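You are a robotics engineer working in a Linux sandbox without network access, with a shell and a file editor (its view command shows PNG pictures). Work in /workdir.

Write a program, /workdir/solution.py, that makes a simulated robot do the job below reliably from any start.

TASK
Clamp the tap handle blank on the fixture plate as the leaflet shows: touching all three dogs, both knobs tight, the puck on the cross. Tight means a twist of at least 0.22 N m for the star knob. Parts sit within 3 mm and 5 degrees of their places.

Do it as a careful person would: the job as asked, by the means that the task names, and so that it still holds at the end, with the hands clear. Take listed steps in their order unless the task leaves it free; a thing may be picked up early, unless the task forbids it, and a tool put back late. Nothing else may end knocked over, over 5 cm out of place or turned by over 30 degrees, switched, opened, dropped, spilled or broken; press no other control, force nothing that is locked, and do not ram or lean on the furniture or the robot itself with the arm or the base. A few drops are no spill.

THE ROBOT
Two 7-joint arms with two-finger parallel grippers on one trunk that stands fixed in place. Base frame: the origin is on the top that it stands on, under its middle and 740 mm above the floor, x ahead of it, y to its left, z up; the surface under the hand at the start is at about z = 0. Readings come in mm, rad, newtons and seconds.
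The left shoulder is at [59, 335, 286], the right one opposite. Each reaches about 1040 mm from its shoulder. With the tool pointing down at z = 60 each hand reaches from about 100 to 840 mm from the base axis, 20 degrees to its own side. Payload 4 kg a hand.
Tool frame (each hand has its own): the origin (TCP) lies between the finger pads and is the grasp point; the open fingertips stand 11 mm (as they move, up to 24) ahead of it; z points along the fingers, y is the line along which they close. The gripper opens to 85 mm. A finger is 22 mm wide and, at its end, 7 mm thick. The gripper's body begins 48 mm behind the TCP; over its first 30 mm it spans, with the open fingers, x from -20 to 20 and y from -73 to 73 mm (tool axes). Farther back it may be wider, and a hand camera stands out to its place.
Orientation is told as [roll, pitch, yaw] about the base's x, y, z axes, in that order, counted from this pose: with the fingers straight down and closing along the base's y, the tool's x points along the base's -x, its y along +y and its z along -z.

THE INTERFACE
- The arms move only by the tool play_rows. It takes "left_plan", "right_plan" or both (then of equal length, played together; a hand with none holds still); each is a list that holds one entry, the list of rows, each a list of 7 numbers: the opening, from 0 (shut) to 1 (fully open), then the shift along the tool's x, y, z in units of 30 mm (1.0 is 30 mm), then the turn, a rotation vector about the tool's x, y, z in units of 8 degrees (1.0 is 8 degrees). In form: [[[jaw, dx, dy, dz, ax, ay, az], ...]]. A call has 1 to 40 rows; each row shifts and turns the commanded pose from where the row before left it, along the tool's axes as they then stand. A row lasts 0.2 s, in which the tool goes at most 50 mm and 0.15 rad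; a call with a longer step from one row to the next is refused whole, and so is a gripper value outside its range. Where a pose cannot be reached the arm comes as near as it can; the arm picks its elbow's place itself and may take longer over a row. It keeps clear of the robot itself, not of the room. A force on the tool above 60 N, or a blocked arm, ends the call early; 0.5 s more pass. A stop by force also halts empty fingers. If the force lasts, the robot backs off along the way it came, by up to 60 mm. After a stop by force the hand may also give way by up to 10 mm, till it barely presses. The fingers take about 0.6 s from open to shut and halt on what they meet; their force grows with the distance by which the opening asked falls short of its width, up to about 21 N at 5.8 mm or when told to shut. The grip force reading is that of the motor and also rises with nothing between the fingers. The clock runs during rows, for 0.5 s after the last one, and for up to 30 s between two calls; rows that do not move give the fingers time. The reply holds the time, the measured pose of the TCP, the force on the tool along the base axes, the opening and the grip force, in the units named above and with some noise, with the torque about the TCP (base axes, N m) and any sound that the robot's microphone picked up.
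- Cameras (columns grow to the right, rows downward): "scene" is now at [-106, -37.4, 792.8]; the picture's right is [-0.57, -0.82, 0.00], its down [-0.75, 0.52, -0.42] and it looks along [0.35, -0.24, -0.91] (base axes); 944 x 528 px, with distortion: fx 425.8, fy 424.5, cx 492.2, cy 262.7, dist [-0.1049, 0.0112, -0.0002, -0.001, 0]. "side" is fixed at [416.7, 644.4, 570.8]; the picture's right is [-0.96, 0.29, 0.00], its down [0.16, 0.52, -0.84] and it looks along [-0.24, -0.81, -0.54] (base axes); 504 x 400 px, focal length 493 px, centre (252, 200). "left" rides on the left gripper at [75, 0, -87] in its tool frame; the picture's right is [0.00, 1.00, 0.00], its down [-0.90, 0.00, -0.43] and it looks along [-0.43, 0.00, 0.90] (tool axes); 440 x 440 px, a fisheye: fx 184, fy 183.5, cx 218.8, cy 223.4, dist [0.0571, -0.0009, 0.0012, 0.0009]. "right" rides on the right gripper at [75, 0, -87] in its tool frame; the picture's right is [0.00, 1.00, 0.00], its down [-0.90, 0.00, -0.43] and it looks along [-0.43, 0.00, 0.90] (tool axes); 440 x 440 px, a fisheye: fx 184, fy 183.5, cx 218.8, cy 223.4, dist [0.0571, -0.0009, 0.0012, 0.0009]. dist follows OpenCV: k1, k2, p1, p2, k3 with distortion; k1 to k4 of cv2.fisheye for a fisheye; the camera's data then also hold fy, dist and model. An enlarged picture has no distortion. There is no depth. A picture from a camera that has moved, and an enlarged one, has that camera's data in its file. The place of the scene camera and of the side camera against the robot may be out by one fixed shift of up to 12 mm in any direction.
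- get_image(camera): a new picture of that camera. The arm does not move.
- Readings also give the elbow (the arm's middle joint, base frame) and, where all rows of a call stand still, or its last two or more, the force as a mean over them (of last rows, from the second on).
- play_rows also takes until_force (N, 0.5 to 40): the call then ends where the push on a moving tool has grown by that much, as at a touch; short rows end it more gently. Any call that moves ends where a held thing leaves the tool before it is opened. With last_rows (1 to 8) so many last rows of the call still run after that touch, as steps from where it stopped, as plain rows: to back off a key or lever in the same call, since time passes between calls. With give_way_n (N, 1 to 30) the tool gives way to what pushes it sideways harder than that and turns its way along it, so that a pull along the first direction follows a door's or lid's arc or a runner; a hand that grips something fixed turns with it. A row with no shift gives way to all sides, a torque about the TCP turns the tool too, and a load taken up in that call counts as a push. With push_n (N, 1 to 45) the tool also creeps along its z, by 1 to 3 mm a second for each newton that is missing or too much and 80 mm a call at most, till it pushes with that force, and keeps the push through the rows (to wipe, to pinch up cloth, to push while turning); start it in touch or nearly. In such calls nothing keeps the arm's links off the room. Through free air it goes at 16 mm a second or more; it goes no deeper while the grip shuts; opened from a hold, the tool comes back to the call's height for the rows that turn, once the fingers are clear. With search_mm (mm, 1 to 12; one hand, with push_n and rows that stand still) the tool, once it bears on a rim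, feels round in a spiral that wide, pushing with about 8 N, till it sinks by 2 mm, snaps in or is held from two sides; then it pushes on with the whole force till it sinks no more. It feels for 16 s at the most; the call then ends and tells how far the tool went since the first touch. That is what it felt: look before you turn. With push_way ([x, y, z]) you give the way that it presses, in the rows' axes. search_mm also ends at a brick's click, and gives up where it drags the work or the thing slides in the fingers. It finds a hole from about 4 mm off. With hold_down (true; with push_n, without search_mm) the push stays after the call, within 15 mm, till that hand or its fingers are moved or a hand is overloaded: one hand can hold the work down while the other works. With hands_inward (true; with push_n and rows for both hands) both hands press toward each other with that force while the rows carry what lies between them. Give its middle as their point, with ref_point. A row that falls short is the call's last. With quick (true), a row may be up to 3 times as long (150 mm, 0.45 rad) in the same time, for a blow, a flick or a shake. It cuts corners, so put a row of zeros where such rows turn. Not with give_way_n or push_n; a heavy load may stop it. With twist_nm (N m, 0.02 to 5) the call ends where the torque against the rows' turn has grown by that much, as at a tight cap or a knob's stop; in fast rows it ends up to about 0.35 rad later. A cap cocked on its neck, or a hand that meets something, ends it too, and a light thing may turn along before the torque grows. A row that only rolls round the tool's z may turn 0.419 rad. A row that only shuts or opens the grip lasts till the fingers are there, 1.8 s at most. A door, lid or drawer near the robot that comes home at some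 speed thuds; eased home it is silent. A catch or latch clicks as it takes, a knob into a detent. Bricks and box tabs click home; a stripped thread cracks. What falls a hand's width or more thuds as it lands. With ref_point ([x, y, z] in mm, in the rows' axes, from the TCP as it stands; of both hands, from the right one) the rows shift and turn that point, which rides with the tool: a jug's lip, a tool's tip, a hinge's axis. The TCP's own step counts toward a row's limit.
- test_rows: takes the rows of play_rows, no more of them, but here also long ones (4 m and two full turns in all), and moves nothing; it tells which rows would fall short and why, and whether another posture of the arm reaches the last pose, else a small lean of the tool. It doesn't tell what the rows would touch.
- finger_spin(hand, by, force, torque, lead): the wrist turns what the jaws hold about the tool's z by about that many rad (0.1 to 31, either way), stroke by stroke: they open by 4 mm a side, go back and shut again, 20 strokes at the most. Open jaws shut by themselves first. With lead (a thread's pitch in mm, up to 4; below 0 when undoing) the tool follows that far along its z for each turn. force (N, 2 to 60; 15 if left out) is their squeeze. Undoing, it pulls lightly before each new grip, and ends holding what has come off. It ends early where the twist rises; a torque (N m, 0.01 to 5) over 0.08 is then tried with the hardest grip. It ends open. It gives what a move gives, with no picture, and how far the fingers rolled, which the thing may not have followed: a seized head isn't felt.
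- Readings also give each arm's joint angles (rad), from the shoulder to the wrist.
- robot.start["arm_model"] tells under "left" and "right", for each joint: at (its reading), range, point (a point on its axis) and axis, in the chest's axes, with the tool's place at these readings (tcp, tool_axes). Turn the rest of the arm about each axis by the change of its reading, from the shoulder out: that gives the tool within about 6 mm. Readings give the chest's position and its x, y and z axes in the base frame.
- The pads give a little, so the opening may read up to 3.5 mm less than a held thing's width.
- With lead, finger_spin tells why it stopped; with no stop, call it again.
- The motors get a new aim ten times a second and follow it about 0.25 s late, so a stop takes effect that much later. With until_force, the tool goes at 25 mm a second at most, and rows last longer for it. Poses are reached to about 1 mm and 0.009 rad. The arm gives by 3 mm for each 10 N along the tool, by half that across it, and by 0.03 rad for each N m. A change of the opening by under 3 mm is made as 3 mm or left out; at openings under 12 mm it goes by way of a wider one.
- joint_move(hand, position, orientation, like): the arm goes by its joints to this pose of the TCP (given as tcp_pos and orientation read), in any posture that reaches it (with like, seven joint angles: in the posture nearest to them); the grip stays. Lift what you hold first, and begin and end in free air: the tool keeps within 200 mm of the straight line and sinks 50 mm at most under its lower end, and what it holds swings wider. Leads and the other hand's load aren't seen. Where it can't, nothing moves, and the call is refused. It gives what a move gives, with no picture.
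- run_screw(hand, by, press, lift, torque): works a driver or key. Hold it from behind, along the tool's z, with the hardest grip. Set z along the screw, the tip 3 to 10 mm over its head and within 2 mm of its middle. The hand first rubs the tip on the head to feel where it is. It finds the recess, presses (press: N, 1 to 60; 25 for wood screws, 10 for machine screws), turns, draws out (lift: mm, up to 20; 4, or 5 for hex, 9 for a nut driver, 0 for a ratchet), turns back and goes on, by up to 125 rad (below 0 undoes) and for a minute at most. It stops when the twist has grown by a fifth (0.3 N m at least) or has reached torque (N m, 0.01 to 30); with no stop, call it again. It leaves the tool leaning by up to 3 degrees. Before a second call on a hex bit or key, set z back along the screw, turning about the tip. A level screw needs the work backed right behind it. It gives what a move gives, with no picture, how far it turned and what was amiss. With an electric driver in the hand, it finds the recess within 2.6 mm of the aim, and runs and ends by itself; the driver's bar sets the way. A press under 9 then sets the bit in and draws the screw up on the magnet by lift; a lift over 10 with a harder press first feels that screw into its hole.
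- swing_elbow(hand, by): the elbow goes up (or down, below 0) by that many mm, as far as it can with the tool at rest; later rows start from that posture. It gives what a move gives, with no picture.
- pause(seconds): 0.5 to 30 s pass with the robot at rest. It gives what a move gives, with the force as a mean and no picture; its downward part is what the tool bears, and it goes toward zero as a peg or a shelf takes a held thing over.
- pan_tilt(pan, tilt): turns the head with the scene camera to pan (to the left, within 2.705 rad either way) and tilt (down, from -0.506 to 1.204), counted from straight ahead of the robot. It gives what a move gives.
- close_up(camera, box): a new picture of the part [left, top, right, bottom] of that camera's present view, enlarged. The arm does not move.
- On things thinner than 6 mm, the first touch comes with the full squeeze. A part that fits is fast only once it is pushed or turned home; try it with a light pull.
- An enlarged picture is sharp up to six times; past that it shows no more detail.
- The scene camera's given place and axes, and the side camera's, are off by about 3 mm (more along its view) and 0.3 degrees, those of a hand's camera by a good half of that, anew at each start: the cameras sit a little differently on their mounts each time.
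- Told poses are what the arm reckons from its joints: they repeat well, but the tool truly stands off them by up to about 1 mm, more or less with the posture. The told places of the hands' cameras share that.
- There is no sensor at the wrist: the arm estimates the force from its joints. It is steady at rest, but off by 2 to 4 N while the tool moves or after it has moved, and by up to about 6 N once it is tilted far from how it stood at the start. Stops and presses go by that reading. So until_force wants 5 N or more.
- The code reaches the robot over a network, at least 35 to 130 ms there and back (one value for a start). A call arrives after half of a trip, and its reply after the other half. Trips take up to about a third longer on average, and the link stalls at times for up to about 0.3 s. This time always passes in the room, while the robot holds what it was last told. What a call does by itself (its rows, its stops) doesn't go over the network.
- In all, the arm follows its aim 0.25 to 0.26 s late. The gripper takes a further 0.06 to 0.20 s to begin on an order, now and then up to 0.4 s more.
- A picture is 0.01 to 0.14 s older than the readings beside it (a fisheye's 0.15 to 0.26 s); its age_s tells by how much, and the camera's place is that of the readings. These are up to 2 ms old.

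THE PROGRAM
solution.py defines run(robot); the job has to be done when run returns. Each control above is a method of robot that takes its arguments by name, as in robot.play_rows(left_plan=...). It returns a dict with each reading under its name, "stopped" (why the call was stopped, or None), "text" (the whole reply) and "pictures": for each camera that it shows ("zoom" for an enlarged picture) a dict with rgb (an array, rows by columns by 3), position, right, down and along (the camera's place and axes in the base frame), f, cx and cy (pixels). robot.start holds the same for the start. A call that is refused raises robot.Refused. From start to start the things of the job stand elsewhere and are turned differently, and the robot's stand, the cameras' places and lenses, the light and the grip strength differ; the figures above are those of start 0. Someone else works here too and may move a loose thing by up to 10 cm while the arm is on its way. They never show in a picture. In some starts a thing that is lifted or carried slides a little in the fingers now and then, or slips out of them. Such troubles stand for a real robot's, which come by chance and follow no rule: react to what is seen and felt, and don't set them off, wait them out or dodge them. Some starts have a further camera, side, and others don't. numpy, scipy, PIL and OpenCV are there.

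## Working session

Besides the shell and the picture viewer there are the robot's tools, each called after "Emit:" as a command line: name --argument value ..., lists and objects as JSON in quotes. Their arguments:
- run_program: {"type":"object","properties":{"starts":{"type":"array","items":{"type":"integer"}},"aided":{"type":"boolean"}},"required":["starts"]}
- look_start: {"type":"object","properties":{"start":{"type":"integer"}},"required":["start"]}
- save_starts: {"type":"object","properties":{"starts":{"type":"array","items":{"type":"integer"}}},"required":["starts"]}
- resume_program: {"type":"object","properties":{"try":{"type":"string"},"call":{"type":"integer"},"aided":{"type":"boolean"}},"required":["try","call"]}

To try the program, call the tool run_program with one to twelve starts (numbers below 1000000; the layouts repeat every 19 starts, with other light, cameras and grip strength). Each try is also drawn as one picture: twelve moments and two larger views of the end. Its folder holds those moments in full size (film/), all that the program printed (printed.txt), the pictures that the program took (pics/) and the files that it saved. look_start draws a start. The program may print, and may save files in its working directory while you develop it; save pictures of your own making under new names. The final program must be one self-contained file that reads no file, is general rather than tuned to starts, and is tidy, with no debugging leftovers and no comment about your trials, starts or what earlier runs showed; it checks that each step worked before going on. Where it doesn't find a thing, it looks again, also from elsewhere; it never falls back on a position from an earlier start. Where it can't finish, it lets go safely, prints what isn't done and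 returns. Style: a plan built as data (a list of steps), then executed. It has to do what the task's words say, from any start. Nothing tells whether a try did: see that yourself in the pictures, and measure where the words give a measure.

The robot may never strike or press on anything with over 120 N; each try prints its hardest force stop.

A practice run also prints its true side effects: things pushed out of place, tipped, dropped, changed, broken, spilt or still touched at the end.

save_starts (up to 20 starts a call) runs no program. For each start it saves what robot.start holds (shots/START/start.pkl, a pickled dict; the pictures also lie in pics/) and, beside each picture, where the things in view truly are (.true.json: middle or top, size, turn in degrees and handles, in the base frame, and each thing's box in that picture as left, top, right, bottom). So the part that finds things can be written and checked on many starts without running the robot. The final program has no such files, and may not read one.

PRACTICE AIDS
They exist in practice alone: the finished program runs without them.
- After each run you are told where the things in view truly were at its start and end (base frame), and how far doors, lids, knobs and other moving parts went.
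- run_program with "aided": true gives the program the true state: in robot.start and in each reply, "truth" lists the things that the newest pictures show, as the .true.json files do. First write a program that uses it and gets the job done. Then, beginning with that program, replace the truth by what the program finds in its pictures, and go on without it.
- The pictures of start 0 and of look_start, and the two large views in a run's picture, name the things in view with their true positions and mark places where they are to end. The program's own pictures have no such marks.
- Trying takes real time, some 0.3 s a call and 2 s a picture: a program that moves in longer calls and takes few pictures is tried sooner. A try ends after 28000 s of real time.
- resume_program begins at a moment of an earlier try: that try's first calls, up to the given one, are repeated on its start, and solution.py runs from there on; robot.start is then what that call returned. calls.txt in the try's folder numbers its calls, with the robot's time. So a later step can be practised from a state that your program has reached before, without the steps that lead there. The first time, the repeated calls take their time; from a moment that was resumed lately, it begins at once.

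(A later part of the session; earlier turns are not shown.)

Emit:
run_program --starts '[57,58,59,60,62,64,65,67,71,75]' --aided true

```text
start 57: the program ran to its end; ended at 586 s after 447 calls; force stops 0; side effects: none; picture: runs/022_start57/film.png
truly, at the start (base frame, mm): fixture plate middle [247.0, -143.0, 35.0], turned 168.0 degrees; brass stop dog middle [181.0, 112.0, 30.0], turned 20.0 degrees; brass stop dog middle [401.0, 197.0, 30.0], turned 150.0 degrees; brass stop dog middle [271.0, 208.0, 18.0], turned -172.0 degrees; fiberboard spoil strip middle [299.0, -611.0, 26.0], turned -1.0 degrees; walnut tap handle blank middle [302.0, -524.0, 34.0], turned -1.0 degrees; touch-off puck middle [271.0, 13.0, 20.0], turned -90.0 degrees; heel post middle [177.0, 6.0, 35.0], turned -9.0 degrees; clamp bar middle [244.0, -444.0, 28.0], turned -91.0 degrees; heel post middle [320.0, 164.0, 23.0], turned 40.0 degrees; clamp bar middle [364.0, -447.0, 28.0], turned -91.0 degrees; star knob middle [333.0, 109.0, 24.0], turned -9.0 degrees; star knob middle [329.0, 33.0, 24.0], turned -134.0 degrees; fixture leaflet middle [557.0, -214.0, 133.0], turned -91.0 degrees; pin board middle [290.0, 100.0, 14.0], turned -90.0 degrees; green t-shirt middle [548.0, 578.0, 48.0], its own corners (two of the hem, then the upper outer ends) [[642.0, 586.0, 7.0], [537.0, 558.0, 6.0], [629.0, 707.0, 16.0], [617.0, 518.0, 5.0]], the middle of its top edge [438.0, 610.0, 9.0], 12% lying open
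truly, at the end (base frame, mm): fixture plate middle [247.0, -143.0, 35.0], turned 168.0 degrees; brass stop dog middle [144.0, -194.0, 23.0], turned 63.0 degrees; brass stop dog middle [375.0, -196.0, 23.0], turned -149.0 degrees; brass stop dog middle [277.0, -222.0, 23.0], turned -117.0 degrees; fiberboard spoil strip middle [243.0, -176.0, 22.0], turned -11.0 degrees; walnut tap handle blank middle [243.0, -179.0, 38.0], turned -12.0 degrees; touch-off puck middle [271.0, 13.0, 20.0], turned -90.0 degrees; heel post middle [177.0, 6.0, 35.0], turned -9.0 degrees; clamp bar middle [244.0, -444.0, 28.0], turned -91.0 degrees; heel post middle [320.0, 164.0, 23.0], turned 40.0 degrees; clamp bar middle [364.0, -447.0, 28.0], turned -91.0 degrees; star knob middle [333.0, 109.0, 24.0], turned -9.0 degrees; star knob middle [329.0, 33.0, 24.0], turned -134.0 degrees; folded green t-shirt middle [144.0, 616.0, 29.0], turned -89.0 degrees; folded green t-shirt middle [161.0, 621.0, 9.0], turned -91.0 degrees; stock board middle [302.0, -526.0, 11.0], turned -91.0 degrees
277s Trouble with "snug the strip at (-2, 34.5)": the strip does not touch all three dogs
357s Trouble with "snug the blank at (-2, 34.5)": the blank does not touch all three dogs
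377s Trouble with "snug the blank at (-2, 34.5)": the blank does not touch all three dogs
398s Trouble with "snug the blank at (-2, 34.5)": the blank does not touch all three dogs
418s Trouble with "snug the blank at (-2, 34.5)": the blank does not touch all three dogs
439s Trouble with "snug the blank at (-2, 34.5)": the blank does not touch all three dogs
459s Trouble with "snug the blank at (-2, 34.5)": the blank does not touch all three dogs
479s Trouble with "snug the blank at (-2, 34.5)": the blank does not touch all three dogs
499s Trouble with "snug the blank at (-2, 34.5)": the blank does not touch all three dogs
519s Trouble with "snug the blank at (-2, 34.5)": the blank does not touch all three dogs
539s Trouble with "snug the blank at (-2, 34.5)": the blank does not touch all three dogs
559s Trouble with "snug the blank at (-2, 34.5)": the blank does not touch all three dogs
580s Trouble with "snug the blank at (-2, 34.5)": the blank does not touch all three dogs
586s Not done: snug the blank at (-2, 34.5); put the post at (-90, -65); put the post at (90, -65); put the bar at (-90, -20); put the bar at (90, -20); snug the blank at (-2, 34.5); put the knob at (-90, 
sim 586s real 846s cpu 30s calls 447 pics 145 mem 221

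start 58: the program ran to its end; ended at 610 s after 464 calls; force stops 0; side effects: none; picture: runs/022_start58/film.png
truly, at the start (base frame, mm): fixture plate middle [220.0, -100.0, 35.0], turned -90.0 degrees; brass stop dog middle [207.0, 187.0, 30.0], turned -170.0 degrees; brass stop dog middle [319.0, 103.0, 18.0], turned -36.0 degrees; brass stop dog middle [133.0, 220.0, 30.0], turned 78.0 degrees; fiberboard spoil strip middle [291.0, -547.0, 26.0], turned 1.0 degrees; walnut tap handle blank middle [290.0, -460.0, 34.0], turned 1.0 degrees; touch-off puck middle [282.0, 100.0, 14.0], turned -95.0 degrees; heel post middle [170.0, 323.0, 15.0], turned 39.0 degrees; clamp bar middle [230.0, -382.0, 28.0], turned -89.0 degrees; heel post middle [295.0, 229.0, 23.0], turned -94.0 degrees; clamp bar middle [350.0, -381.0, 28.0], turned -89.0 degrees; star knob middle [346.0, 173.0, 24.0], turned 70.0 degrees; star knob middle [279.0, 173.0, 24.0], turned -151.0 degrees; fixture leaflet middle [511.0, -91.0, 133.0], turned -86.0 degrees; green t-shirt middle [498.0, 678.0, 48.0], its own corners (two of the hem, then the upper outer ends) [[592.0, 686.0, 7.0], [487.0, 658.0, 6.0], [579.0, 807.0, 16.0], [567.0, 618.0, 5.0]], the middle of its top edge [388.0, 710.0, 9.0], 12% lying open; pin board middle [245.0, 212.0, 14.0], turned -90.0 degrees
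truly, at the end (base frame, mm): fixture plate middle [220.0, -100.0, 35.0], turned -90.0 degrees; brass stop dog middle [245.0, 36.0, 22.0], turned 177.0 degrees; brass stop dog middle [291.0, -55.0, 23.0], turned -56.0 degrees; brass stop dog middle [291.0, -189.0, 23.0], turned 75.0 degrees; fiberboard spoil strip middle [255.0, -98.0, 22.0], turned 90.0 degrees; walnut tap handle blank middle [256.0, -97.0, 38.0], turned 90.0 degrees; touch-off puck middle [282.0, 100.0, 14.0], turned -95.0 degrees; heel post middle [170.0, 323.0, 15.0], turned 40.0 degrees; clamp bar middle [230.0, -382.0, 28.0], turned -89.0 degrees; heel post middle [295.0, 229.0, 23.0], turned -94.0 degrees; clamp bar middle [350.0, -381.0, 28.0], turned -89.0 degrees; star knob middle [346.0, 173.0, 24.0], turned 70.0 degrees; star knob middle [279.0, 173.0, 24.0], turned -151.0 degrees; blue towel middle [122.0, -697.0, 24.0], its own corners [[117.0, -642.0, 1.0], [-6.0, -675.0, 15.0], [116.0, -745.0, 48.0], [248.0, -610.0, 1.0]], 22% lying open; folded green t-shirt middle [94.0, 716.0, 29.0], turned -89.0 degrees; folded green t-shirt middle [111.0, 721.0, 9.0], turned -91.0 degrees
289s Trouble with "snug the strip at (-2, 34.5)": the strip does not touch all three dogs
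366s Trouble with "snug the blank at (-2, 34.5)": the blank does not touch all three dogs
375s Trouble with "snug the blank at (-2, 34.5)": something has moved at the blank
408s Trouble with "snug the blank at (-2, 34.5)": the blank does not touch all three dogs
416s Trouble with "snug the blank at (-2, 34.5)": something has moved at the blank
451s Trouble with "snug the blank at (-2, 34.5)": the blank does not touch all three dogs
460s Trouble with "snug the blank at (-2, 34.5)": something has moved at the blank
494s Trouble with "snug the blank at (-2, 34.5)": the blank does not touch all three dogs
522s Trouble with "snug the blank at (-2, 34.5)": the blank does not touch all three dogs
531s Trouble with "snug the blank at (-2, 34.5)": something has moved at the blank
564s Trouble with "snug the blank at (-2, 34.5)": the blank does not touch all three dogs
573s Trouble with "snug the blank at (-2, 34.5)": something has moved at the blank
606s Trouble with "snug the blank at (-2, 34.5)": the blank does not touch all three dogs
610s Not done: snug the blank at (-2, 34.5); put the post at (-90, -65); put the post at (90, -65); put the bar at (-90, -20); put the bar at (90, -20); snug the blank at (-2, 34.5); put the knob at (-90, 
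sim 610s real 897s cpu 38s calls 464 pics 171 mem 221

start 59: the program ran to its end; ended at 877 s after 669 calls; force stops 0; side effects: none; picture: runs/022_start59/film.png
truly, at the start (base frame, mm): fixture plate middle [220.0, -100.0, 35.0], turned -90.0 degrees; brass stop dog middle [284.0, 282.0, 30.0], turned 72.0 degrees; brass stop dog middle [279.0, 244.0, 30.0], turned 173.0 degrees; brass stop dog middle [269.0, 104.0, 30.0], turned -154.0 degrees; fiberboard spoil strip middle [315.0, -543.0, 26.0], turned -2.0 degrees; walnut tap handle blank middle [317.0, -456.0, 34.0], turned -2.0 degrees; touch-off puck middle [322.0, 105.0, 20.0], turned -11.0 degrees; heel post middle [90.0, 264.0, 11.0], turned -93.0 degrees; clamp bar middle [260.0, -376.0, 28.0], turned -92.0 degrees; heel post middle [271.0, 146.0, 35.0], turned -169.0 degrees; clamp bar middle [380.0, -379.0, 28.0], turned -92.0 degrees; star knob middle [364.0, 263.0, 24.0], turned -146.0 degrees; star knob middle [218.0, 136.0, 24.0], turned 83.0 degrees; fixture leaflet middle [497.0, -71.0, 133.0], turned -86.0 degrees; pin board middle [250.0, 200.0, 14.0], turned -93.0 degrees; green t-shirt middle [498.0, 678.0, 48.0], its own corners (two of the hem, then the upper outer ends) [[592.0, 686.0, 7.0], [487.0, 659.0, 6.0], [578.0, 807.0, 16.0], [567.0, 618.0, 5.0]], the middle of its top edge [387.0, 710.0, 9.0], 12% lying open
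truly, at the end (base frame, mm): fixture plate middle [220.0, -100.0, 35.0], turned -90.0 degrees; brass stop dog middle [245.0, 36.0, 22.0], turned 18.0 degrees; brass stop dog middle [291.0, -189.0, 23.0], turned -136.0 degrees; brass stop dog middle [291.0, -55.0, 23.0], turned -147.0 degrees; fiberboard spoil strip middle [253.0, -98.0, 22.0], turned 89.0 degrees; walnut tap handle blank middle [256.0, -97.0, 38.0], turned 90.0 degrees; touch-off puck middle [322.0, 105.0, 20.0], turned -11.0 degrees; heel post middle [90.0, 264.0, 11.0], turned -93.0 degrees; clamp bar middle [260.0, -376.0, 28.0], turned -92.0 degrees; heel post middle [271.0, 146.0, 35.0], turned -169.0 degrees; clamp bar middle [380.0, -379.0, 28.0], turned -92.0 degrees; star knob middle [364.0, 263.0, 24.0], turned -146.0 degrees; star knob middle [218.0, 136.0, 24.0], turned 83.0 degrees; blue towel middle [122.0, -697.0, 24.0], its own corners [[118.0, -642.0, 1.0], [-6.0, -675.0, 15.0], [117.0, -745.0, 48.0], [249.0, -610.0, 1.0]], 22% lying open; folded green t-shirt middle [93.0, 716.0, 29.0], turned -89.0 degrees; folded green t-shirt middle [110.0, 721.0, 9.0], turned -91.0 degrees
282s Trouble with "snug the strip at (-2, 34.5)": the strip does not touch all three dogs
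310s Trouble with "snug the strip at (-2, 34.5)": the strip does not touch all three dogs
336s Trouble with "snug the strip at (-2, 34.5)": the strip does not touch all three dogs
364s Trouble with "snug the strip at (-2, 34.5)": the strip does not touch all three dogs
391s Trouble with "snug the strip at (-2, 34.5)": the strip does not touch all three dogs
419s Trouble with "snug the strip at (-2, 34.5)": the strip does not touch all three dogs
482s Trouble with "snug the blank at (-2, 34.5)": the blank does not touch all three dogs
484s Trouble with "snug the blank at (-2, 34.5)": something has moved at the blank
557s Trouble with "snug the blank at (-2, 34.5)": the blank does not touch all three dogs
565s Trouble with "snug the blank at (-2, 34.5)": something has moved at the blank
625s Trouble with "snug the blank at (-2, 34.5)": the blank does not touch all three dogs
637s Trouble with "put the blank at (-2, 34.5)": the blank slipped out of the fingers
696s Trouble with "snug the blank at (-2, 34.5)": the blank does not touch all three dogs
719s Trouble with "snug the blank at (-2, 34.5)": the blank does not touch all three dogs
741s Trouble with "snug the blank at (-2, 34.5)": the blank does not touch all three dogs
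770s Trouble with "snug the blank at (-2, 34.5)": the blank does not touch all three dogs
799s Trouble with "snug the blank at (-2, 34.5)": the blank does not touch all three dogs
810s Trouble with "snug the blank at (-2, 34.5)": something has moved at the blank
872s Trouble with "snug the blank at (-2, 34.5)": the blank does not touch all three dogs
877s Not done: snug the blank at (-2, 34.5); put the post at (-90, -65); put the post at (90, -65); put the bar at (-90, -20); put the bar at (90, -20); snug the blank at (-2, 34.5); put the knob at (-90, 
sim 877s real 1339s cpu 43s calls 669 pics 226 mem 221

start 60: the program ran to its end; ended at 755 s after 543 calls; force stops 0; side effects: none; picture: runs/022_start60/film.png
truly, at the start (base frame, mm): fixture plate middle [270.0, -150.0, 35.0], turned -90.0 degrees; brass stop dog middle [235.0, 293.0, 8.0], turned 180.0 degrees; brass stop dog middle [413.0, 150.0, 18.0], turned 43.0 degrees; brass stop dog middle [245.0, 154.0, 30.0], turned -118.0 degrees; fiberboard spoil strip middle [306.0, -556.0, 26.0], turned -2.0 degrees; walnut tap handle blank middle [309.0, -469.0, 34.0], turned -2.0 degrees; touch-off puck middle [332.0, 40.0, 15.0], turned -7.0 degrees; heel post middle [193.0, 258.0, 23.0], turned 80.0 degrees; clamp bar middle [251.0, -390.0, 28.0], turned -92.0 degrees; heel post middle [279.0, 52.0, 35.0], turned 165.0 degrees; clamp bar middle [371.0, -393.0, 28.0], turned -92.0 degrees; star knob middle [426.0, 208.0, 14.0], turned 49.0 degrees; star knob middle [164.0, 97.0, 12.0], turned 40.0 degrees; fixture leaflet middle [570.0, -167.0, 133.0], turned -89.0 degrees; pin board middle [290.0, 150.0, 14.0], turned -90.0 degrees; green t-shirt middle [548.0, 628.0, 48.0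], its own corners (two of the hem, then the upper outer ends) [[642.0, 636.0, 7.0], [537.0, 609.0, 6.0], [628.0, 757.0, 16.0], [617.0, 568.0, 5.0]], the middle of its top edge [437.0, 660.0, 9.0], 12% lying open
truly, at the end (base frame, mm): fixture plate middle [270.0, -150.0, 35.0], turned -90.0 degrees; brass stop dog middle [341.0, -240.0, 22.0], turned -54.0 degrees; brass stop dog middle [341.0, -105.0, 23.0], turned -15.0 degrees; brass stop dog middle [296.0, -14.0, 23.0], turned -56.0 degrees; fiberboard spoil strip middle [304.0, -148.0, 22.0], turned 90.0 degrees; walnut tap handle blank middle [306.0, -147.0, 38.0], turned 90.0 degrees; touch-off puck middle [332.0, 40.0, 15.0], turned -8.0 degrees; heel post middle [193.0, 258.0, 23.0], turned 80.0 degrees; clamp bar middle [251.0, -390.0, 28.0], turned -92.0 degrees; heel post middle [279.0, 52.0, 35.0], turned 165.0 degrees; clamp bar middle [371.0, -393.0, 28.0], turned -92.0 degrees; star knob middle [426.0, 208.0, 14.0], turned 49.0 degrees; star knob middle [164.0, 97.0, 12.0], turned 40.0 degrees; folded green t-shirt middle [143.0, 666.0, 29.0], turned -89.0 degrees; folded green t-shirt middle [160.0, 671.0, 9.0], turned -91.0 degrees; blue towel middle [172.0, -747.0, 24.0], its own corners [[168.0, -692.0, 1.0], [44.0, -725.0, 15.0], [167.0, -795.0, 48.0], [299.0, -660.0, 1.0]], 22% lying open
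392s Trouble with "snug the blank at (-2, 34.5)": the blank does not touch all three dogs
401s Trouble with "snug the blank at (-2, 34.5)": something has moved at the blank
511s Trouble with "snug the blank at (-2, 34.5)": the blank does not touch all three dogs
537s Trouble with "snug the blank at (-2, 34.5)": the blank does not touch all three dogs
563s Trouble with "snug the blank at (-2, 34.5)": the blank does not touch all three dogs
590s Trouble with "snug the blank at (-2, 34.5)": the blank does not touch all three dogs
616s Trouble with "snug the blank at (-2, 34.5)": the blank does not touch all three dogs
643s Trouble with "snug the blank at (-2, 34.5)": the blank does not touch all three dogs
669s Trouble with "snug the blank at (-2, 34.5)": the blank does not touch all three dogs
696s Trouble with "snug the blank at (-2, 34.5)": the blank does not touch all three dogs
722s Trouble with "snug the blank at (-2, 34.5)": the blank does not touch all three dogs
749s Trouble with "snug the blank at (-2, 34.5)": the blank does not touch all three dogs
754s Not done: snug the blank at (-2, 34.5); put the post at (-90, -65); put the post at (90, -65); put the bar at (-90, -20); put the bar at (90, -20); snug the blank at (-2, 34.5); put the knob at (-90, 
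sim 754s real 1107s cpu 36s calls 543 pics 185 mem 221

start 62: the program ran to its end; ended at 537 s after 405 calls; force stops 0; side effects: none; picture: runs/022_start62/film.png
truly, at the start (base frame, mm): fixture plate middle [270.0, -150.0, 35.0], turned -90.0 degrees; brass stop dog middle [262.0, 41.0, 18.0], turned -121.0 degrees; brass stop dog middle [220.0, 258.0, 18.0], turned 22.0 degrees; brass stop dog middle [405.0, 9.0, 8.0], turned 1.0 degrees; fiberboard spoil strip middle [293.0, -557.0, 26.0], turned 0.0 degrees; walnut tap handle blank middle [292.0, -470.0, 34.0], turned 0.0 degrees; touch-off puck middle [314.0, 64.0, 20.0], turned 33.0 degrees; heel post middle [271.0, 262.0, 15.0], turned 178.0 degrees; clamp bar middle [232.0, -392.0, 28.0], turned -90.0 degrees; heel post middle [404.0, 103.0, 35.0], turned 166.0 degrees; clamp bar middle [352.0, -391.0, 28.0], turned -90.0 degrees; star knob middle [373.0, 228.0, 24.0], turned 27.0 degrees; star knob middle [386.0, 157.0, 24.0], turned -86.0 degrees; fixture leaflet middle [570.0, -277.0, 133.0], turned -93.0 degrees; pin board middle [290.0, 150.0, 14.0], turned -90.0 degrees
truly, at the end (base frame, mm): fixture plate middle [271.0, -150.0, 35.0], turned -90.0 degrees; brass stop dog middle [341.0, -104.0, 23.0], turned -146.0 degrees; brass stop dog middle [296.0, -14.0, 23.0], turned -16.0 degrees; brass stop dog middle [341.0, -239.0, 23.0], turned -76.0 degrees; fiberboard spoil strip middle [304.0, -148.0, 22.0], turned 90.0 degrees; walnut tap handle blank middle [306.0, -147.0, 38.0], turned 90.0 degrees; touch-off puck middle [314.0, 64.0, 20.0], turned 33.0 degrees; heel post middle [271.0, 262.0, 15.0], turned 178.0 degrees; clamp bar middle [232.0,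 -392.0, 28.0], turned -90.0 degrees; heel post middle [404.0, 103.0, 35.0], turned 166.0 degrees; clamp bar middle [352.0, -391.0, 28.0], turned -90.0 degrees; star knob middle [373.0, 228.0, 24.0], turned 27.0 degrees; star knob middle [386.0, 157.0, 24.0], turned -86.0 degrees; folded green t-shirt middle [143.0, 666.0, 29.0], turned -89.0 degrees; blue towel middle [172.0, -747.0, 24.0], its own corners [[168.0, -692.0, 1.0], [44.0, -725.0, 15.0], [167.0, -795.0, 48.0], [299.0, -660.0, 1.0]], 22% lying open; folded green t-shirt middle [160.0, 671.0, 9.0], turned -91.0 degrees
280s Trouble with "snug the strip at (-2, 34.5)": the strip does not touch all three dogs
316s Trouble with "snug the blank at (-2, 34.5)": something has moved at the blank
345s Trouble with "snug the blank at (-2, 34.5)": the blank does not touch all three dogs
366s Trouble with "snug the blank at (-2, 34.5)": the blank does not touch all three dogs
375s Trouble with "snug the blank at (-2, 34.5)": something has moved at the blank
402s Trouble with "snug the blank at (-2, 34.5)": the blank does not touch all three dogs
425s Trouble with "snug the blank at (-2, 34.5)": the blank does not touch all three dogs
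433s Trouble with "snug the blank at (-2, 34.5)": something has moved at the blank
466s Trouble with "snug the blank at (-2, 34.5)": the blank does not touch all three dogs
474s Trouble with "snug the blank at (-2, 34.5)": something has moved at the blank
502s Trouble with "snug the blank at (-2, 34.5)": the blank does not touch all three dogs
524s Trouble with "snug the blank at (-2, 34.5)": the blank does not touch all three dogs
532s Trouble with "snug the blank at (-2, 34.5)": something has moved at the blank
537s Not done: put the dog at (-45, 70); snug the blank at (-2, 34.5); put the post at (-90, -65); put the post at (90, -65); put the bar at (-90, -20); put the bar at (90, -20); snug the blank at (-2, 34.
sim 537s real 801s cpu 35s calls 405 pics 146 mem 221

start 64: the program ran to its end; ended at 542 s after 400 calls; force stops 0; side effects: none; picture: runs/022_start64/film.png
truly, at the start (base frame, mm): fixture plate middle [220.0, -200.0, 35.0], turned -90.0 degrees; brass stop dog middle [123.0, 94.0, 18.0], turned 117.0 degrees; brass stop dog middle [177.0, 3.0, 18.0], turned 103.0 degrees; brass stop dog middle [358.0, 167.0, 30.0], turned 85.0 degrees; fiberboard spoil strip middle [249.0, -618.0, 26.0], turned 6.0 degrees; walnut tap handle blank middle [241.0, -532.0, 34.0], turned 6.0 degrees; touch-off puck middle [214.0, 65.0, 20.0], turned 107.0 degrees; heel post middle [156.0, 221.0, 15.0], turned 33.0 degrees; clamp bar middle [173.0, -460.0, 28.0], turned -84.0 degrees; heel post middle [353.0, -65.0, 11.0], turned 174.0 degrees; clamp bar middle [293.0, -448.0, 28.0], turned -84.0 degrees; star knob middle [300.0, 170.0, 24.0], turned -121.0 degrees; star knob middle [300.0, 31.0, 24.0], turned 109.0 degrees; fixture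 leaflet middle [486.0, -123.0, 133.0], turned -90.0 degrees; pin board middle [244.0, 108.0, 14.0], turned -91.0 degrees; green t-shirt middle [498.0, 578.0, 48.0], its own corners (two of the hem, then the upper outer ends) [[592.0, 586.0, 7.0], [487.0, 559.0, 6.0], [578.0, 707.0, 16.0], [567.0, 518.0, 5.0]], the middle of its top edge [387.0, 610.0, 9.0], 12% lying open
truly, at the end (base frame, mm): fixture plate middle [220.0, -200.0, 35.0], turned -90.0 degrees; brass stop dog middle [291.0, -290.0, 22.0], turned 124.0 degrees; brass stop dog middle [291.0, -154.0, 23.0], turned 47.0 degrees; brass stop dog middle [246.0, -64.0, 23.0], turned 62.0 degrees; fiberboard spoil strip middle [254.0, -198.0, 22.0], turned 90.0 degrees; walnut tap handle blank middle [256.0, -197.0, 38.0], turned 90.0 degrees; touch-off puck middle [214.0, 65.0, 20.0], turned 107.0 degrees; heel post middle [156.0, 221.0, 15.0], turned 33.0 degrees; clamp bar middle [174.0, -460.0, 28.0], turned -84.0 degrees; heel post middle [353.0, -65.0, 11.0], turned 174.0 degrees; clamp bar middle [293.0, -448.0, 28.0], turned -84.0 degrees; star knob middle [300.0, 170.0, 24.0], turned -121.0 degrees; star knob middle [300.0, 31.0, 24.0], turned 109.0 degrees; folded green t-shirt middle [93.0, 616.0, 29.0], turned -89.0 degrees; stock board middle [241.0, -534.0, 11.0], turned -84.0 degrees; folded green t-shirt middle [110.0, 621.0, 9.0], turned -91.0 degrees
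346s Trouble with "snug the blank at (-2, 34.5)": the blank does not touch all three dogs
353s Trouble with "snug the blank at (-2, 34.5)": something has moved at the blank
367s Trouble with "snug the blank at (-2, 34.5)": something has moved at the blank
381s Trouble with "snug the blank at (-2, 34.5)": something has moved at the blank
416s Trouble with "snug the blank at (-2, 34.5)": the blank does not touch all three dogs
423s Trouble with "snug the blank at (-2, 34.5)": something has moved at the blank
458s Trouble with "snug the blank at (-2, 34.5)": the blank does not touch all three dogs
466s Trouble with "snug the blank at (-2, 34.5)": something has moved at the blank
480s Trouble with "snug the blank at (-2, 34.5)": something has moved at the blank
497s Trouble with "snug the blank at (-2, 34.5)": something has moved at the blank
529s Trouble with "snug the blank at (-2, 34.5)": the blank does not touch all three dogs
536s Trouble with "snug the blank at (-2, 34.5)": something has moved at the blank
542s Not done: put the dog at (90, 70); snug the blank at (-2, 34.5); put the post at (-90, -65); put the post at (90, -65); put the bar at (-90, -20); put the bar at (90, -20); snug the blank at (-2, 34.5
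sim 542s real 799s cpu 39s calls 400 pics 153 mem 221

start 65: the program ran to its end; ended at 1136 s after 695 calls; force stops 0; side effects: none; picture: runs/022_start65/film.png
truly, at the start (base frame, mm): fixture plate middle [232.0, -108.0, 35.0], turned 176.0 degrees; brass stop dog middle [268.0, 141.0, 18.0], turned 80.0 degrees; brass stop dog middle [160.0, 214.0, 13.0], turned -78.0 degrees; brass stop dog middle [169.0, 346.0, 18.0], turned -98.0 degrees; fiberboard spoil strip middle [293.0, -456.0, 26.0], turned -1.0 degrees; walnut tap handle blank middle [294.0, -369.0, 34.0], turned -1.0 degrees; touch-off puck middle [364.0, 359.0, 15.0], turned 80.0 degrees; heel post middle [242.0, 272.0, 31.0], turned 20.0 degrees; clamp bar middle [235.0, -290.0, 28.0], turned -91.0 degrees; heel post middle [197.0, 139.0, 15.0], turned 39.0 degrees; clamp bar middle [355.0, -292.0, 28.0], turned -91.0 degrees; star knob middle [360.0, 300.0, 24.0], turned 90.0 degrees; star knob middle [390.0, 169.0, 24.0], turned -85.0 degrees; fixture leaflet middle [569.0, 26.0, 133.0], turned -89.0 degrees; pin board middle [290.0, 250.0, 14.0], turned -90.0 degrees; green t-shirt middle [548.0, 728.0, 48.0], its own corners (two of the hem, then the upper outer ends) [[642.0, 736.0, 7.0], [537.0, 709.0, 6.0], [628.0, 857.0, 16.0], [617.0, 668.0, 5.0]], the middle of its top edge [437.0, 760.0, 9.0], 12% lying open
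truly, at the end (base frame, mm): fixture plate middle [232.0, -108.0, 35.0], turned 176.0 degrees; brass stop dog middle [365.0, -142.0, 22.0], turned 9.0 degrees; brass stop dog middle [137.0, -172.0, 22.0], turned -176.0 degrees; brass stop dog middle [272.0, -181.0, 22.0], turned -80.0 degrees; fiberboard spoil strip middle [230.0, -141.0, 22.0], turned -4.0 degrees; walnut tap handle blank middle [223.0, -134.0, 38.0], turned -1.0 degrees; touch-off puck middle [231.0, -142.0, 58.0], turned 168.0 degrees; heel post middle [326.0, -49.0, 27.0], turned -8.0 degrees; clamp bar middle [143.0, -77.0, 56.0], turned 174.0 degrees; heel post middle [146.0, -37.0, 27.0], turned -142.0 degrees; clamp bar middle [323.0, -89.0, 56.0], turned 174.0 degrees; star knob middle [323.0, -94.0, 73.0], turned 8.0 degrees; star knob middle [144.0, -82.0, 73.0], turned -119.0 degrees; blue towel middle [172.0, -647.0, 24.0], its own corners [[168.0, -592.0, 1.0], [44.0, -625.0, 15.0], [167.0, -695.0, 48.0], [299.0, -560.0, 1.0]], 22% lying open; folded green t-shirt middle [143.0, 766.0, 29.0], turned -89.0 degrees; folded green t-shirt middle [160.0, 771.0, 9.0], turned -91.0 degrees
419s Trouble with "snug the blank at (-2, 34.5)": the blank does not touch all three dogs
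440s Trouble with "snug the blank at (-2, 34.5)": the blank does not touch all three dogs
469s Trouble with "snug the blank at (-2, 34.5)": the blank does not touch all three dogs
478s Trouble with "snug the blank at (-2, 34.5)": something has moved at the blank
539s Trouble with "snug the blank at (-2, 34.5)": the blank does not touch all three dogs
1136s The blank is clamped.
sim 1136s real 1936s cpu 43s calls 695 pics 193 mem 221

start 67: the program ran to its end; ended at 609 s after 501 calls; force stops 0; side effects: none; picture: runs/022_start67/film.png
truly, at the start (base frame, mm): fixture plate middle [265.0, -97.0, 35.0], turned 170.0 degrees; brass stop dog middle [240.0, 176.0, 30.0], turned -84.0 degrees; brass stop dog middle [180.0, 62.0, 30.0], turned -179.0 degrees; brass stop dog middle [265.0, 112.0, 30.0], turned 128.0 degrees; fiberboard spoil strip middle [300.0, -542.0, 26.0], turned 2.0 degrees; walnut tap handle blank middle [297.0, -455.0, 34.0], turned 2.0 degrees; touch-off puck middle [346.0, 55.0, 20.0], turned -170.0 degrees; heel post middle [265.0, 26.0, 11.0], turned 71.0 degrees; clamp bar middle [236.0, -379.0, 28.0], turned -88.0 degrees; heel post middle [167.0, 101.0, 23.0], turned 19.0 degrees; clamp bar middle [356.0, -376.0, 28.0], turned -88.0 degrees; star knob middle [369.0, 219.0, 24.0], turned 76.0 degrees; star knob middle [384.0, 144.0, 24.0], turned 149.0 degrees; fixture leaflet middle [574.0, -94.0, 133.0], turned -92.0 degrees; pin board middle [290.0, 150.0, 14.0], turned -90.0 degrees
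truly, at the end (base frame, mm): fixture plate middle [265.0, -97.0, 35.0], turned 170.0 degrees; brass stop dog middle [298.0, -175.0, 23.0], turned -115.0 degrees; brass stop dog middle [164.0, -151.0, 23.0], turned -112.0 degrees; brass stop dog middle [394.0, -146.0, 23.0], turned 46.0 degrees; fiberboard spoil strip middle [259.0, -131.0, 22.0], turned -10.0 degrees; walnut tap handle blank middle [262.0, -132.0, 38.0], turned -10.0 degrees; touch-off puck middle [346.0, 55.0, 20.0], turned -170.0 degrees; heel post middle [265.0, 26.0, 11.0], turned 71.0 degrees; clamp bar middle [236.0, -379.0, 28.0], turned -88.0 degrees; heel post middle [167.0, 101.0, 23.0], turned 19.0 degrees; clamp bar middle [356.0, -376.0, 28.0], turned -88.0 degrees; star knob middle [369.0, 219.0, 24.0], turned 76.0 degrees; star knob middle [384.0, 144.0, 24.0], turned 149.0 degrees; folded green t-shirt middle [143.0, 666.0, 29.0], turned -89.0 degrees; blue towel middle [172.0, -747.0, 24.0], its own corners [[168.0, -692.0, 1.0], [44.0, -725.0, 15.0], [167.0, -795.0, 48.0], [299.0, -660.0, 1.0]], 22% lying open; folded green t-shirt middle [160.0, 671.0, 9.0], turned -91.0 degrees
257s Trouble with "snug the strip at (-2, 34.5)": the strip does not touch all three dogs
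320s Trouble with "snug the blank at (-2, 34.5)": the blank does not touch all three dogs
342s Trouble with "snug the blank at (-2, 34.5)": the blank does not touch all three dogs
368s Trouble with "snug the blank at (-2, 34.5)": the blank does not touch all three dogs
394s Trouble with "snug the blank at (-2, 34.5)": the blank does not touch all three dogs
420s Trouble with "snug the blank at (-2, 34.5)": the blank does not touch all three dogs
447s Trouble with "snug the blank at (-2, 34.5)": the blank does not touch all three dogs
472s Trouble with "snug the blank at (-2, 34.5)": the blank does not touch all three dogs
499s Trouble with "snug the blank at (-2, 34.5)": the blank does not touch all three dogs
525s Trouble with "snug the blank at (-2, 34.5)": the blank does not touch all three dogs
552s Trouble with "snug the blank at (-2, 34.5)": the blank does not touch all three dogs
578s Trouble with "snug the blank at (-2, 34.5)": the blank does not touch all three dogs
604s Trouble with "snug the blank at (-2, 34.5)": the blank does not touch all three dogs
609s Not done: snug the blank at (-2, 34.5); put the post at (-90, -65); put the post at (90, -65); put the bar at (-90, -20); put the bar at (90, -20); snug the blank at (-2, 34.5); put the knob at (-90, 
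sim 609s real 930s cpu 33s calls 501 pics 174 mem 221

start 71: the program ran to its end; ended at 1250 s after 801 calls; force stops 0; side effects: none; picture: runs/022_start71/film.png
truly, at the start (base frame, mm): fixture plate middle [268.0, -79.0, 35.0], turned 164.0 degrees; brass stop dog middle [184.0, 353.0, 30.0], turned 92.0 degrees; brass stop dog middle [243.0, 290.0, 27.0], turned -20.0 degrees; brass stop dog middle [133.0, 228.0, 8.0], turned -96.0 degrees; fiberboard spoil strip middle [303.0, -452.0, 26.0], turned 8.0 degrees; walnut tap handle blank middle [291.0, -366.0, 34.0], turned 8.0 degrees; touch-off puck middle [279.0, 140.0, 16.0], turned -82.0 degrees; heel post middle [455.0, 248.0, 11.0], turned 85.0 degrees; clamp bar middle [221.0, -297.0, 28.0], turned -82.0 degrees; heel post middle [138.0, 209.0, 11.0], turned 85.0 degrees; clamp bar middle [340.0, -281.0, 28.0], turned -82.0 degrees; star knob middle [392.0, 321.0, 24.0], turned -12.0 degrees; star knob middle [357.0, 189.0, 24.0], turned -145.0 degrees; fixture leaflet middle [570.0, -15.0, 133.0], turned -90.0 degrees; pin board middle [286.0, 248.0, 14.0], turned -94.0 degrees; green t-shirt middle [548.0, 728.0, 48.0], its own corners (two of the hem, then the upper outer ends) [[642.0, 736.0, 7.0], [537.0, 709.0, 6.0], [628.0, 857.0, 16.0], [617.0, 668.0, 5.0]], the middle of its top edge [437.0, 760.0, 9.0], 12% lying open
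truly, at the end (base frame, mm): fixture plate middle [268.0, -78.0, 35.0], turned 164.0 degrees; brass stop dog middle [392.0, -139.0, 22.0], turned 42.0 degrees; brass stop dog middle [293.0, -158.0, 22.0], turned -48.0 degrees; brass stop dog middle [163.0, -121.0, 22.0], turned -164.0 degrees; fiberboard spoil strip middle [262.0, -111.0, 22.0], turned -15.0 degrees; walnut tap handle blank middle [262.0, -110.0, 38.0], turned -15.0 degrees; touch-off puck middle [261.0, -112.0, 58.0], turned -114.0 degrees; heel post middle [373.0, -40.0, 27.0], turned 94.0 degrees; clamp bar middle [363.0, -78.0, 56.0], turned 164.0 degrees; heel post middle [200.0, 9.0, 27.0], turned 158.0 degrees; clamp bar middle [189.0, -30.0, 56.0], turned 164.0 degrees; star knob middle [360.0, -83.0, 73.0], turned -76.0 degrees; star knob middle [187.0, -34.0, 73.0], turned -135.0 degrees; blue towel middle [172.0, -647.0, 24.0], its own corners [[168.0, -592.0, 1.0], [44.0, -625.0, 15.0], [167.0, -695.0, 48.0], [299.0, -560.0, 1.0]], 22% lying open; folded green t-shirt middle [143.0, 766.0, 29.0], turned -89.0 degrees; folded green t-shirt middle [160.0, 771.0, 9.0], turned -91.0 degrees
388s Trouble with "snug the blank at (-2, 34.5)": the blank does not touch all three dogs
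408s Trouble with "snug the blank at (-2, 34.5)": the blank does not touch all three dogs
1250s Not done: put the puck at (-2, 34.5); check the plate at (0, 0)
sim 1250s real 2190s cpu 48s calls 801 pics 202 mem 221

start 75: the program ran to its end; ended at 770 s after 561 calls; force stops 0; side effects: none; picture: runs/022_start75/film.png
truly, at the start (base frame, mm): fixture plate middle [270.0, -100.0, 35.0], turned -90.0 degrees; brass stop dog middle [169.0, 242.0, 18.0], turned 7.0 degrees; brass stop dog middle [160.0, 174.0, 13.0], turned 102.0 degrees; brass stop dog middle [246.0, 192.0, 30.0], turned -72.0 degrees; fiberboard spoil strip middle [289.0, -502.0, 26.0], turned -1.0 degrees; walnut tap handle blank middle [291.0, -415.0, 34.0], turned -1.0 degrees; touch-off puck middle [278.0, 74.0, 14.0], turned -12.0 degrees; heel post middle [200.0, 296.0, 35.0], turned -66.0 degrees; clamp bar middle [232.0, -336.0, 28.0], turned -91.0 degrees; heel post middle [333.0, 121.0, 35.0], turned -147.0 degrees; clamp bar middle [352.0, -337.0, 28.0], turned -91.0 degrees; star knob middle [418.0, 115.0, 12.0], turned 66.0 degrees; star knob middle [321.0, 177.0, 24.0], turned -90.0 degrees; fixture leaflet middle [568.0, -43.0, 133.0], turned -88.0 degrees; pin board middle [290.0, 200.0, 14.0], turned -90.0 degrees; green t-shirt middle [548.0, 678.0, 48.0], its own corners (two of the hem, then the upper outer ends) [[642.0, 686.0, 7.0], [537.0, 658.0, 6.0], [629.0, 807.0, 16.0], [617.0, 618.0, 5.0]], the middle of its top edge [438.0, 710.0, 9.0], 12% lying open
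truly, at the end (base frame, mm): fixture plate middle [270.0, -100.0, 35.0], turned -90.0 degrees; brass stop dog middle [341.0, -54.0, 23.0], turned 34.0 degrees; brass stop dog middle [341.0, -190.0, 22.0], turned 105.0 degrees; brass stop dog middle [295.0, 36.0, 23.0], turned -102.0 degrees; fiberboard spoil strip middle [305.0, -98.0, 22.0], turned 90.0 degrees; walnut tap handle blank middle [306.0, -97.0, 38.0], turned 90.0 degrees; touch-off puck middle [278.0, 74.0, 14.0], turned -12.0 degrees; heel post middle [200.0, 296.0, 35.0], turned -66.0 degrees; clamp bar middle [232.0, -336.0, 28.0], turned -91.0 degrees; heel post middle [333.0, 121.0, 35.0], turned -147.0 degrees; clamp bar middle [352.0, -337.0, 28.0], turned -91.0 degrees; star knob middle [418.0, 115.0, 12.0], turned 66.0 degrees; star knob middle [321.0, 177.0, 24.0], turned -90.0 degrees; blue towel middle [172.0, -697.0, 24.0], its own corners [[167.0, -642.0, 1.0], [44.0, -675.0, 15.0], [166.0, -745.0, 48.0], [298.0, -610.0, 1.0]], 22% lying open; folded green t-shirt middle [144.0, 716.0, 29.0], turned -89.0 degrees; folded green t-shirt middle [161.0, 721.0, 9.0], turned -91.0 degrees
342s Trouble with "snug the strip at (-2, 34.5)": the strip does not touch all three dogs
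371s Trouble with "snug the strip at (-2, 34.5)": the strip does not touch all three dogs
399s Trouble with "snug the strip at (-2, 34.5)": the strip does not touch all three dogs
460s Trouble with "snug the blank at (-2, 34.5)": the blank does not touch all three dogs
486s Trouble with "snug the blank at (-2, 34.5)": the blank does not touch all three dogs
511s Trouble with "snug the blank at (-2, 34.5)": the blank does not touch all three dogs
537s Trouble with "snug the blank at (-2, 34.5)": the blank does not touch all three dogs
566s Trouble with "snug the blank at (-2, 34.5)": the blank does not touch all three dogs
593s Trouble with "snug the blank at (-2, 34.5)": the blank does not touch all three dogs
622s Trouble with "snug the blank at (-2, 34.5)": the blank does not touch all three dogs
650s Trouble with "snug the blank at (-2, 34.5)": the blank does not touch all three dogs
678s Trouble with "snug the blank at (-2, 34.5)": the blank does not touch all three dogs
706s Trouble with "snug the blank at (-2, 34.5)": the blank does not touch all three dogs
735s Trouble with "snug the blank at (-2, 34.5)": the blank does not touch all three dogs
765s Trouble with "snug the blank at (-2, 34.5)": the blank does not touch all three dogs
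770s Not done: snug the blank at (-2, 34.5); put the post at (-90, -65); put the post at (90, -65); put the bar at (-90, -20); put the bar at (90, -20); snug the blank at (-2, 34.5); put the knob at (-90, 
sim 770s real 1140s cpu 36s calls 561 pics 191 mem 221
```

```bash
cd /workdir; for s in 57 58 59 60 62 64 65 67 71 75; do echo "== $s"; grep GAPS runs/022_start$s/log.txt | sed 's/^\[ *//; s/ c[0-9]*\] *GAPS//; s/, / /g' | head -14 | tr '\n' ';'; echo; done
```

```text
== 57
272.6 strip [0.67 0.57 0.22] pic 62;293.5 strip [-0.02 0.52 0.09] pic 68;353.5 blank [0.0 1.63 0.67] pic 77;373.8 blank [-0.15 1.73 0.92] pic 83;394.1 blank [0.4 1.66 0.86] pic 89;414.7 blank [-0.24 1.3 1.03] pic 95;434.5 blank [0.51 1.7 0.99] pic 101;455.1 blank [0.52 1.7 0.84] pic 107;475.6 blank [0.58 1.73 0.97] pic 113;495.5 blank [0.65 1.61 -0.45] pic 119;515.3 blank [0.68 1.39 1.13] pic 125;535.5 blank [0.71 1.61 1.04] pic 131;555.7 blank [0.74 1.65 0.96] pic 137;575.8 blank [0.83 1.35 1.0] pic 143;
== 58
284.8 strip [0.24 1.37 0.12] pic 62;294.8 strip [0.19 1.59 0.18] pic 67;313.8 strip [0.22 0.02 0.06] pic 71;362.4 blank [2.19 1.04 1.02] pic 80;373.0 blank [2.1 1.22 1.11] pic 85;386.4 blank [2.21 1.02 0.97] pic 92;404.3 blank [0.41 1.01 0.94] pic 96;414.3 blank [0.25 1.26 1.04] pic 101;428.0 blank [0.34 0.98 0.9] pic 108;447.2 blank [0.86 1.0 0.92] pic 112;457.9 blank [0.85 1.33 1.04] pic 117;471.4 blank [0.83 1.0 1.01] pic 124;490.5 blank [0.74 1.04 0.99] pic 128;500.9 blank [0.59 0.92 1.07] pic 133;
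== 59
278.7 strip [1.97 0.19 0.17] pic 62;287.6 strip [1.82 0.17 0.09] pic 67;305.9 strip [0.74 0.09 0.18] pic 71;314.7 strip [0.7 0.11 0.14] pic 76;332.6 strip [0.7 0.19 0.12] pic 80;341.3 strip [0.62 0.14 0.16] pic 85;360.1 strip [0.68 0.11 0.15] pic 89;368.9 strip [0.66 0.14 0.2] pic 94;387.5 strip [0.71 0.09 0.16] pic 98;395.9 strip [0.64 0.12 0.19] pic 103;414.9 strip [0.63 0.19 0.2] pic 107;424.3 strip [0.42 0.15 0.24] pic 112;477.9 blank [-0.24 1.69 0.64] pic 121;553.2 blank [2.16 1.6 0.85] pic 140;
== 60
339.2 strip [0.54 0.56 -0.01] pic 67;387.1 blank [1.44 1.34 0.64] pic 76;398.2 blank [1.53 1.35 0.65] pic 81;488.6 blank [1.5 -0.28 0.78] pic 98;506.9 blank [0.6 2.01 1.04] pic 102;516.2 blank [0.59 1.21 0.84] pic 107;533.5 blank [1.01 1.88 0.93] pic 111;542.5 blank [0.9 1.23 0.78] pic 116;559.8 blank [1.0 2.08 0.84] pic 120;569.0 blank [1.0 1.23 0.85] pic 125;586.6 blank [1.0 2.14 0.7] pic 129;595.9 blank [1.06 2.01 0.71] pic 134;613.0 blank [1.04 1.23 1.12] pic 138;622.0 blank [1.03 2.05 0.96] pic 143;
== 62
276.4 strip [0.22 0.79 -0.06] pic 62;286.6 strip [0.2 0.14 -0.0] pic 67;341.6 blank [0.45 0.82 0.89] pic 80;362.5 blank [0.56 0.74 0.67] pic 86;372.2 blank [-2.37 0.72 0.67] pic 91;398.8 blank [1.16 0.75 0.55] pic 99;421.1 blank [1.09 1.87 0.75] pic 105;431.0 blank [1.09 1.73 0.55] pic 110;443.5 blank [1.07 0.78 0.67] pic 117;462.1 blank [1.19 0.69 0.63] pic 121;472.3 blank [1.11 1.56 0.75] pic 126;498.2 blank [1.23 0.84 0.77] pic 134;520.4 blank [1.35 0.65 0.76] pic 140;530.2 blank [1.16 1.52 0.81] pic 145;
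== 64
280.4 strip [0.36 0.05 0.06] pic 62;341.4 blank [1.01 1.16 0.9] pic 71;350.4 blank [0.92 0.89 0.61] pic 76;364.9 blank [1.05 0.91 0.59] pic 83;378.5 blank [1.49 1.11 0.77] pic 90;393.2 blank [1.21 0.93 0.78] pic 97;411.4 blank [1.13 1.17 0.95] pic 101;420.4 blank [1.15 0.98 0.64] pic 106;435.0 blank [0.92 1.0 0.47] pic 113;454.0 blank [1.31 1.7 0.8] pic 117;463.0 blank [1.17 1.56 0.71] pic 122;477.5 blank [1.27 1.56 0.81] pic 129;492.5 blank [1.1 1.06 0.39] pic 136;508.2 blank [1.05 1.29 0.81] pic 143;
== 65
354.6 strip [0.1 -0.18 -0.19] pic 67;415.2 blank [2.44 0.94 -0.12] pic 76;437.1 blank [1.13 0.72 -0.14] pic 82;446.9 blank [1.15 0.84 -0.1] pic 87;465.3 blank [0.3 0.95 -0.06] pic 91;475.3 blank [0.39 0.63 0.09] pic 96;516.1 blank [0.28 1.05 0.03] pic 108;535.1 blank [0.62 0.55 0.09] pic 112;544.9 blank [0.56 0.57 0.1] pic 117;715.4 blank [0.12 -0.02 -0.18] pic 145;
== 67
253.2 strip [2.13 -0.16 0.34] pic 62;262.4 strip [-0.45 -0.13 0.32] pic 67;317.2 blank [0.99 1.37 1.09] pic 76;338.3 blank [-0.07 1.49 1.17] pic 82;346.5 blank [-0.19 1.36 1.12] pic 87;364.3 blank [0.41 1.55 1.14] pic 91;372.8 blank [-0.34 1.62 1.15] pic 96;390.5 blank [0.34 1.57 1.01] pic 100;398.9 blank [-0.05 1.57 0.94] pic 105;416.4 blank [0.47 1.59 1.01] pic 109;425.4 blank [0.56 1.03 1.02] pic 114;442.9 blank [-0.42 1.68 1.0] pic 118;451.8 blank [0.55 1.02 1.0] pic 123;468.1 blank [0.48 1.62 1.08] pic 127;
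== 71
342.5 strip [0.04 0.25 0.09] pic 73;385.1 blank [2.17 0.78 0.27] pic 82;405.2 blank [0.04 1.02 0.26] pic 88;413.3 blank [0.57 0.48 0.29] pic 93;623.4 blank [0.22 0.21 0.13] pic 126;
== 75
336.9 strip [1.07 0.21 0.04] pic 67;347.7 strip [1.3 0.14 0.15] pic 72;366.9 strip [0.65 -0.0 0.22] pic 76;376.2 strip [0.78 0.08 0.18] pic 81;395.6 strip [0.63 0.06 0.23] pic 85;404.6 strip [0.6 0.03 0.22] pic 90;455.6 blank [-0.01 1.21 0.3] pic 99;481.5 blank [0.11 1.22 0.33] pic 105;505.9 blank [2.65 1.26 0.2] pic 111;531.8 blank [1.92 1.29 0.51] pic 117;542.8 blank [2.0 1.11 1.1] pic 122;561.8 blank [0.75 1.11 1.29] pic 126;571.4 blank [1.02 1.08 1.26] pic 131;589.2 blank [0.33 1.09 1.21] pic 135;
```

```bash
cd /workdir; cat dev/pic.py; ls runs/022_start57 runs/022_start57/pics | head -30
```

```text
import sys,glob,cv2,numpy as np
run,start=sys.argv[1:3]; idx=[int(a) for a in sys.argv[3:]]
fs=sorted(glob.glob(f'/workdir/runs/{run}_start{start}/pics/*zoom.png'))
ims=[cv2.resize(cv2.imread(fs[i-1]),(420,420)) for i in idx]
n=min(len(ims),3 if len(ims)!=4 else 4)
while len(ims)%n: ims.append(ims[0]*0)
cv2.imwrite('/tmp/a.png',np.vstack([np.hstack(ims[i:i+n]) for i in range(0,len(ims),n)]))
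runs/022_start57:
calls.txt
film
film.png
log.txt
pics
printed.txt
solution.py

runs/022_start57/pics:
000_left.json
000_left.png
000_right.json
000_right.png
000_scene.json
000_scene.png
000_side.json
000_side.png
006_scene.json
006_scene.png
007_zoom.json
007_zoom.png
008_zoom.json
008_zoom.png
009_zoom.json
009_zoom.png
010_zoom.json
010_zoom.png
011_zoom.json
011_zoom.png
```

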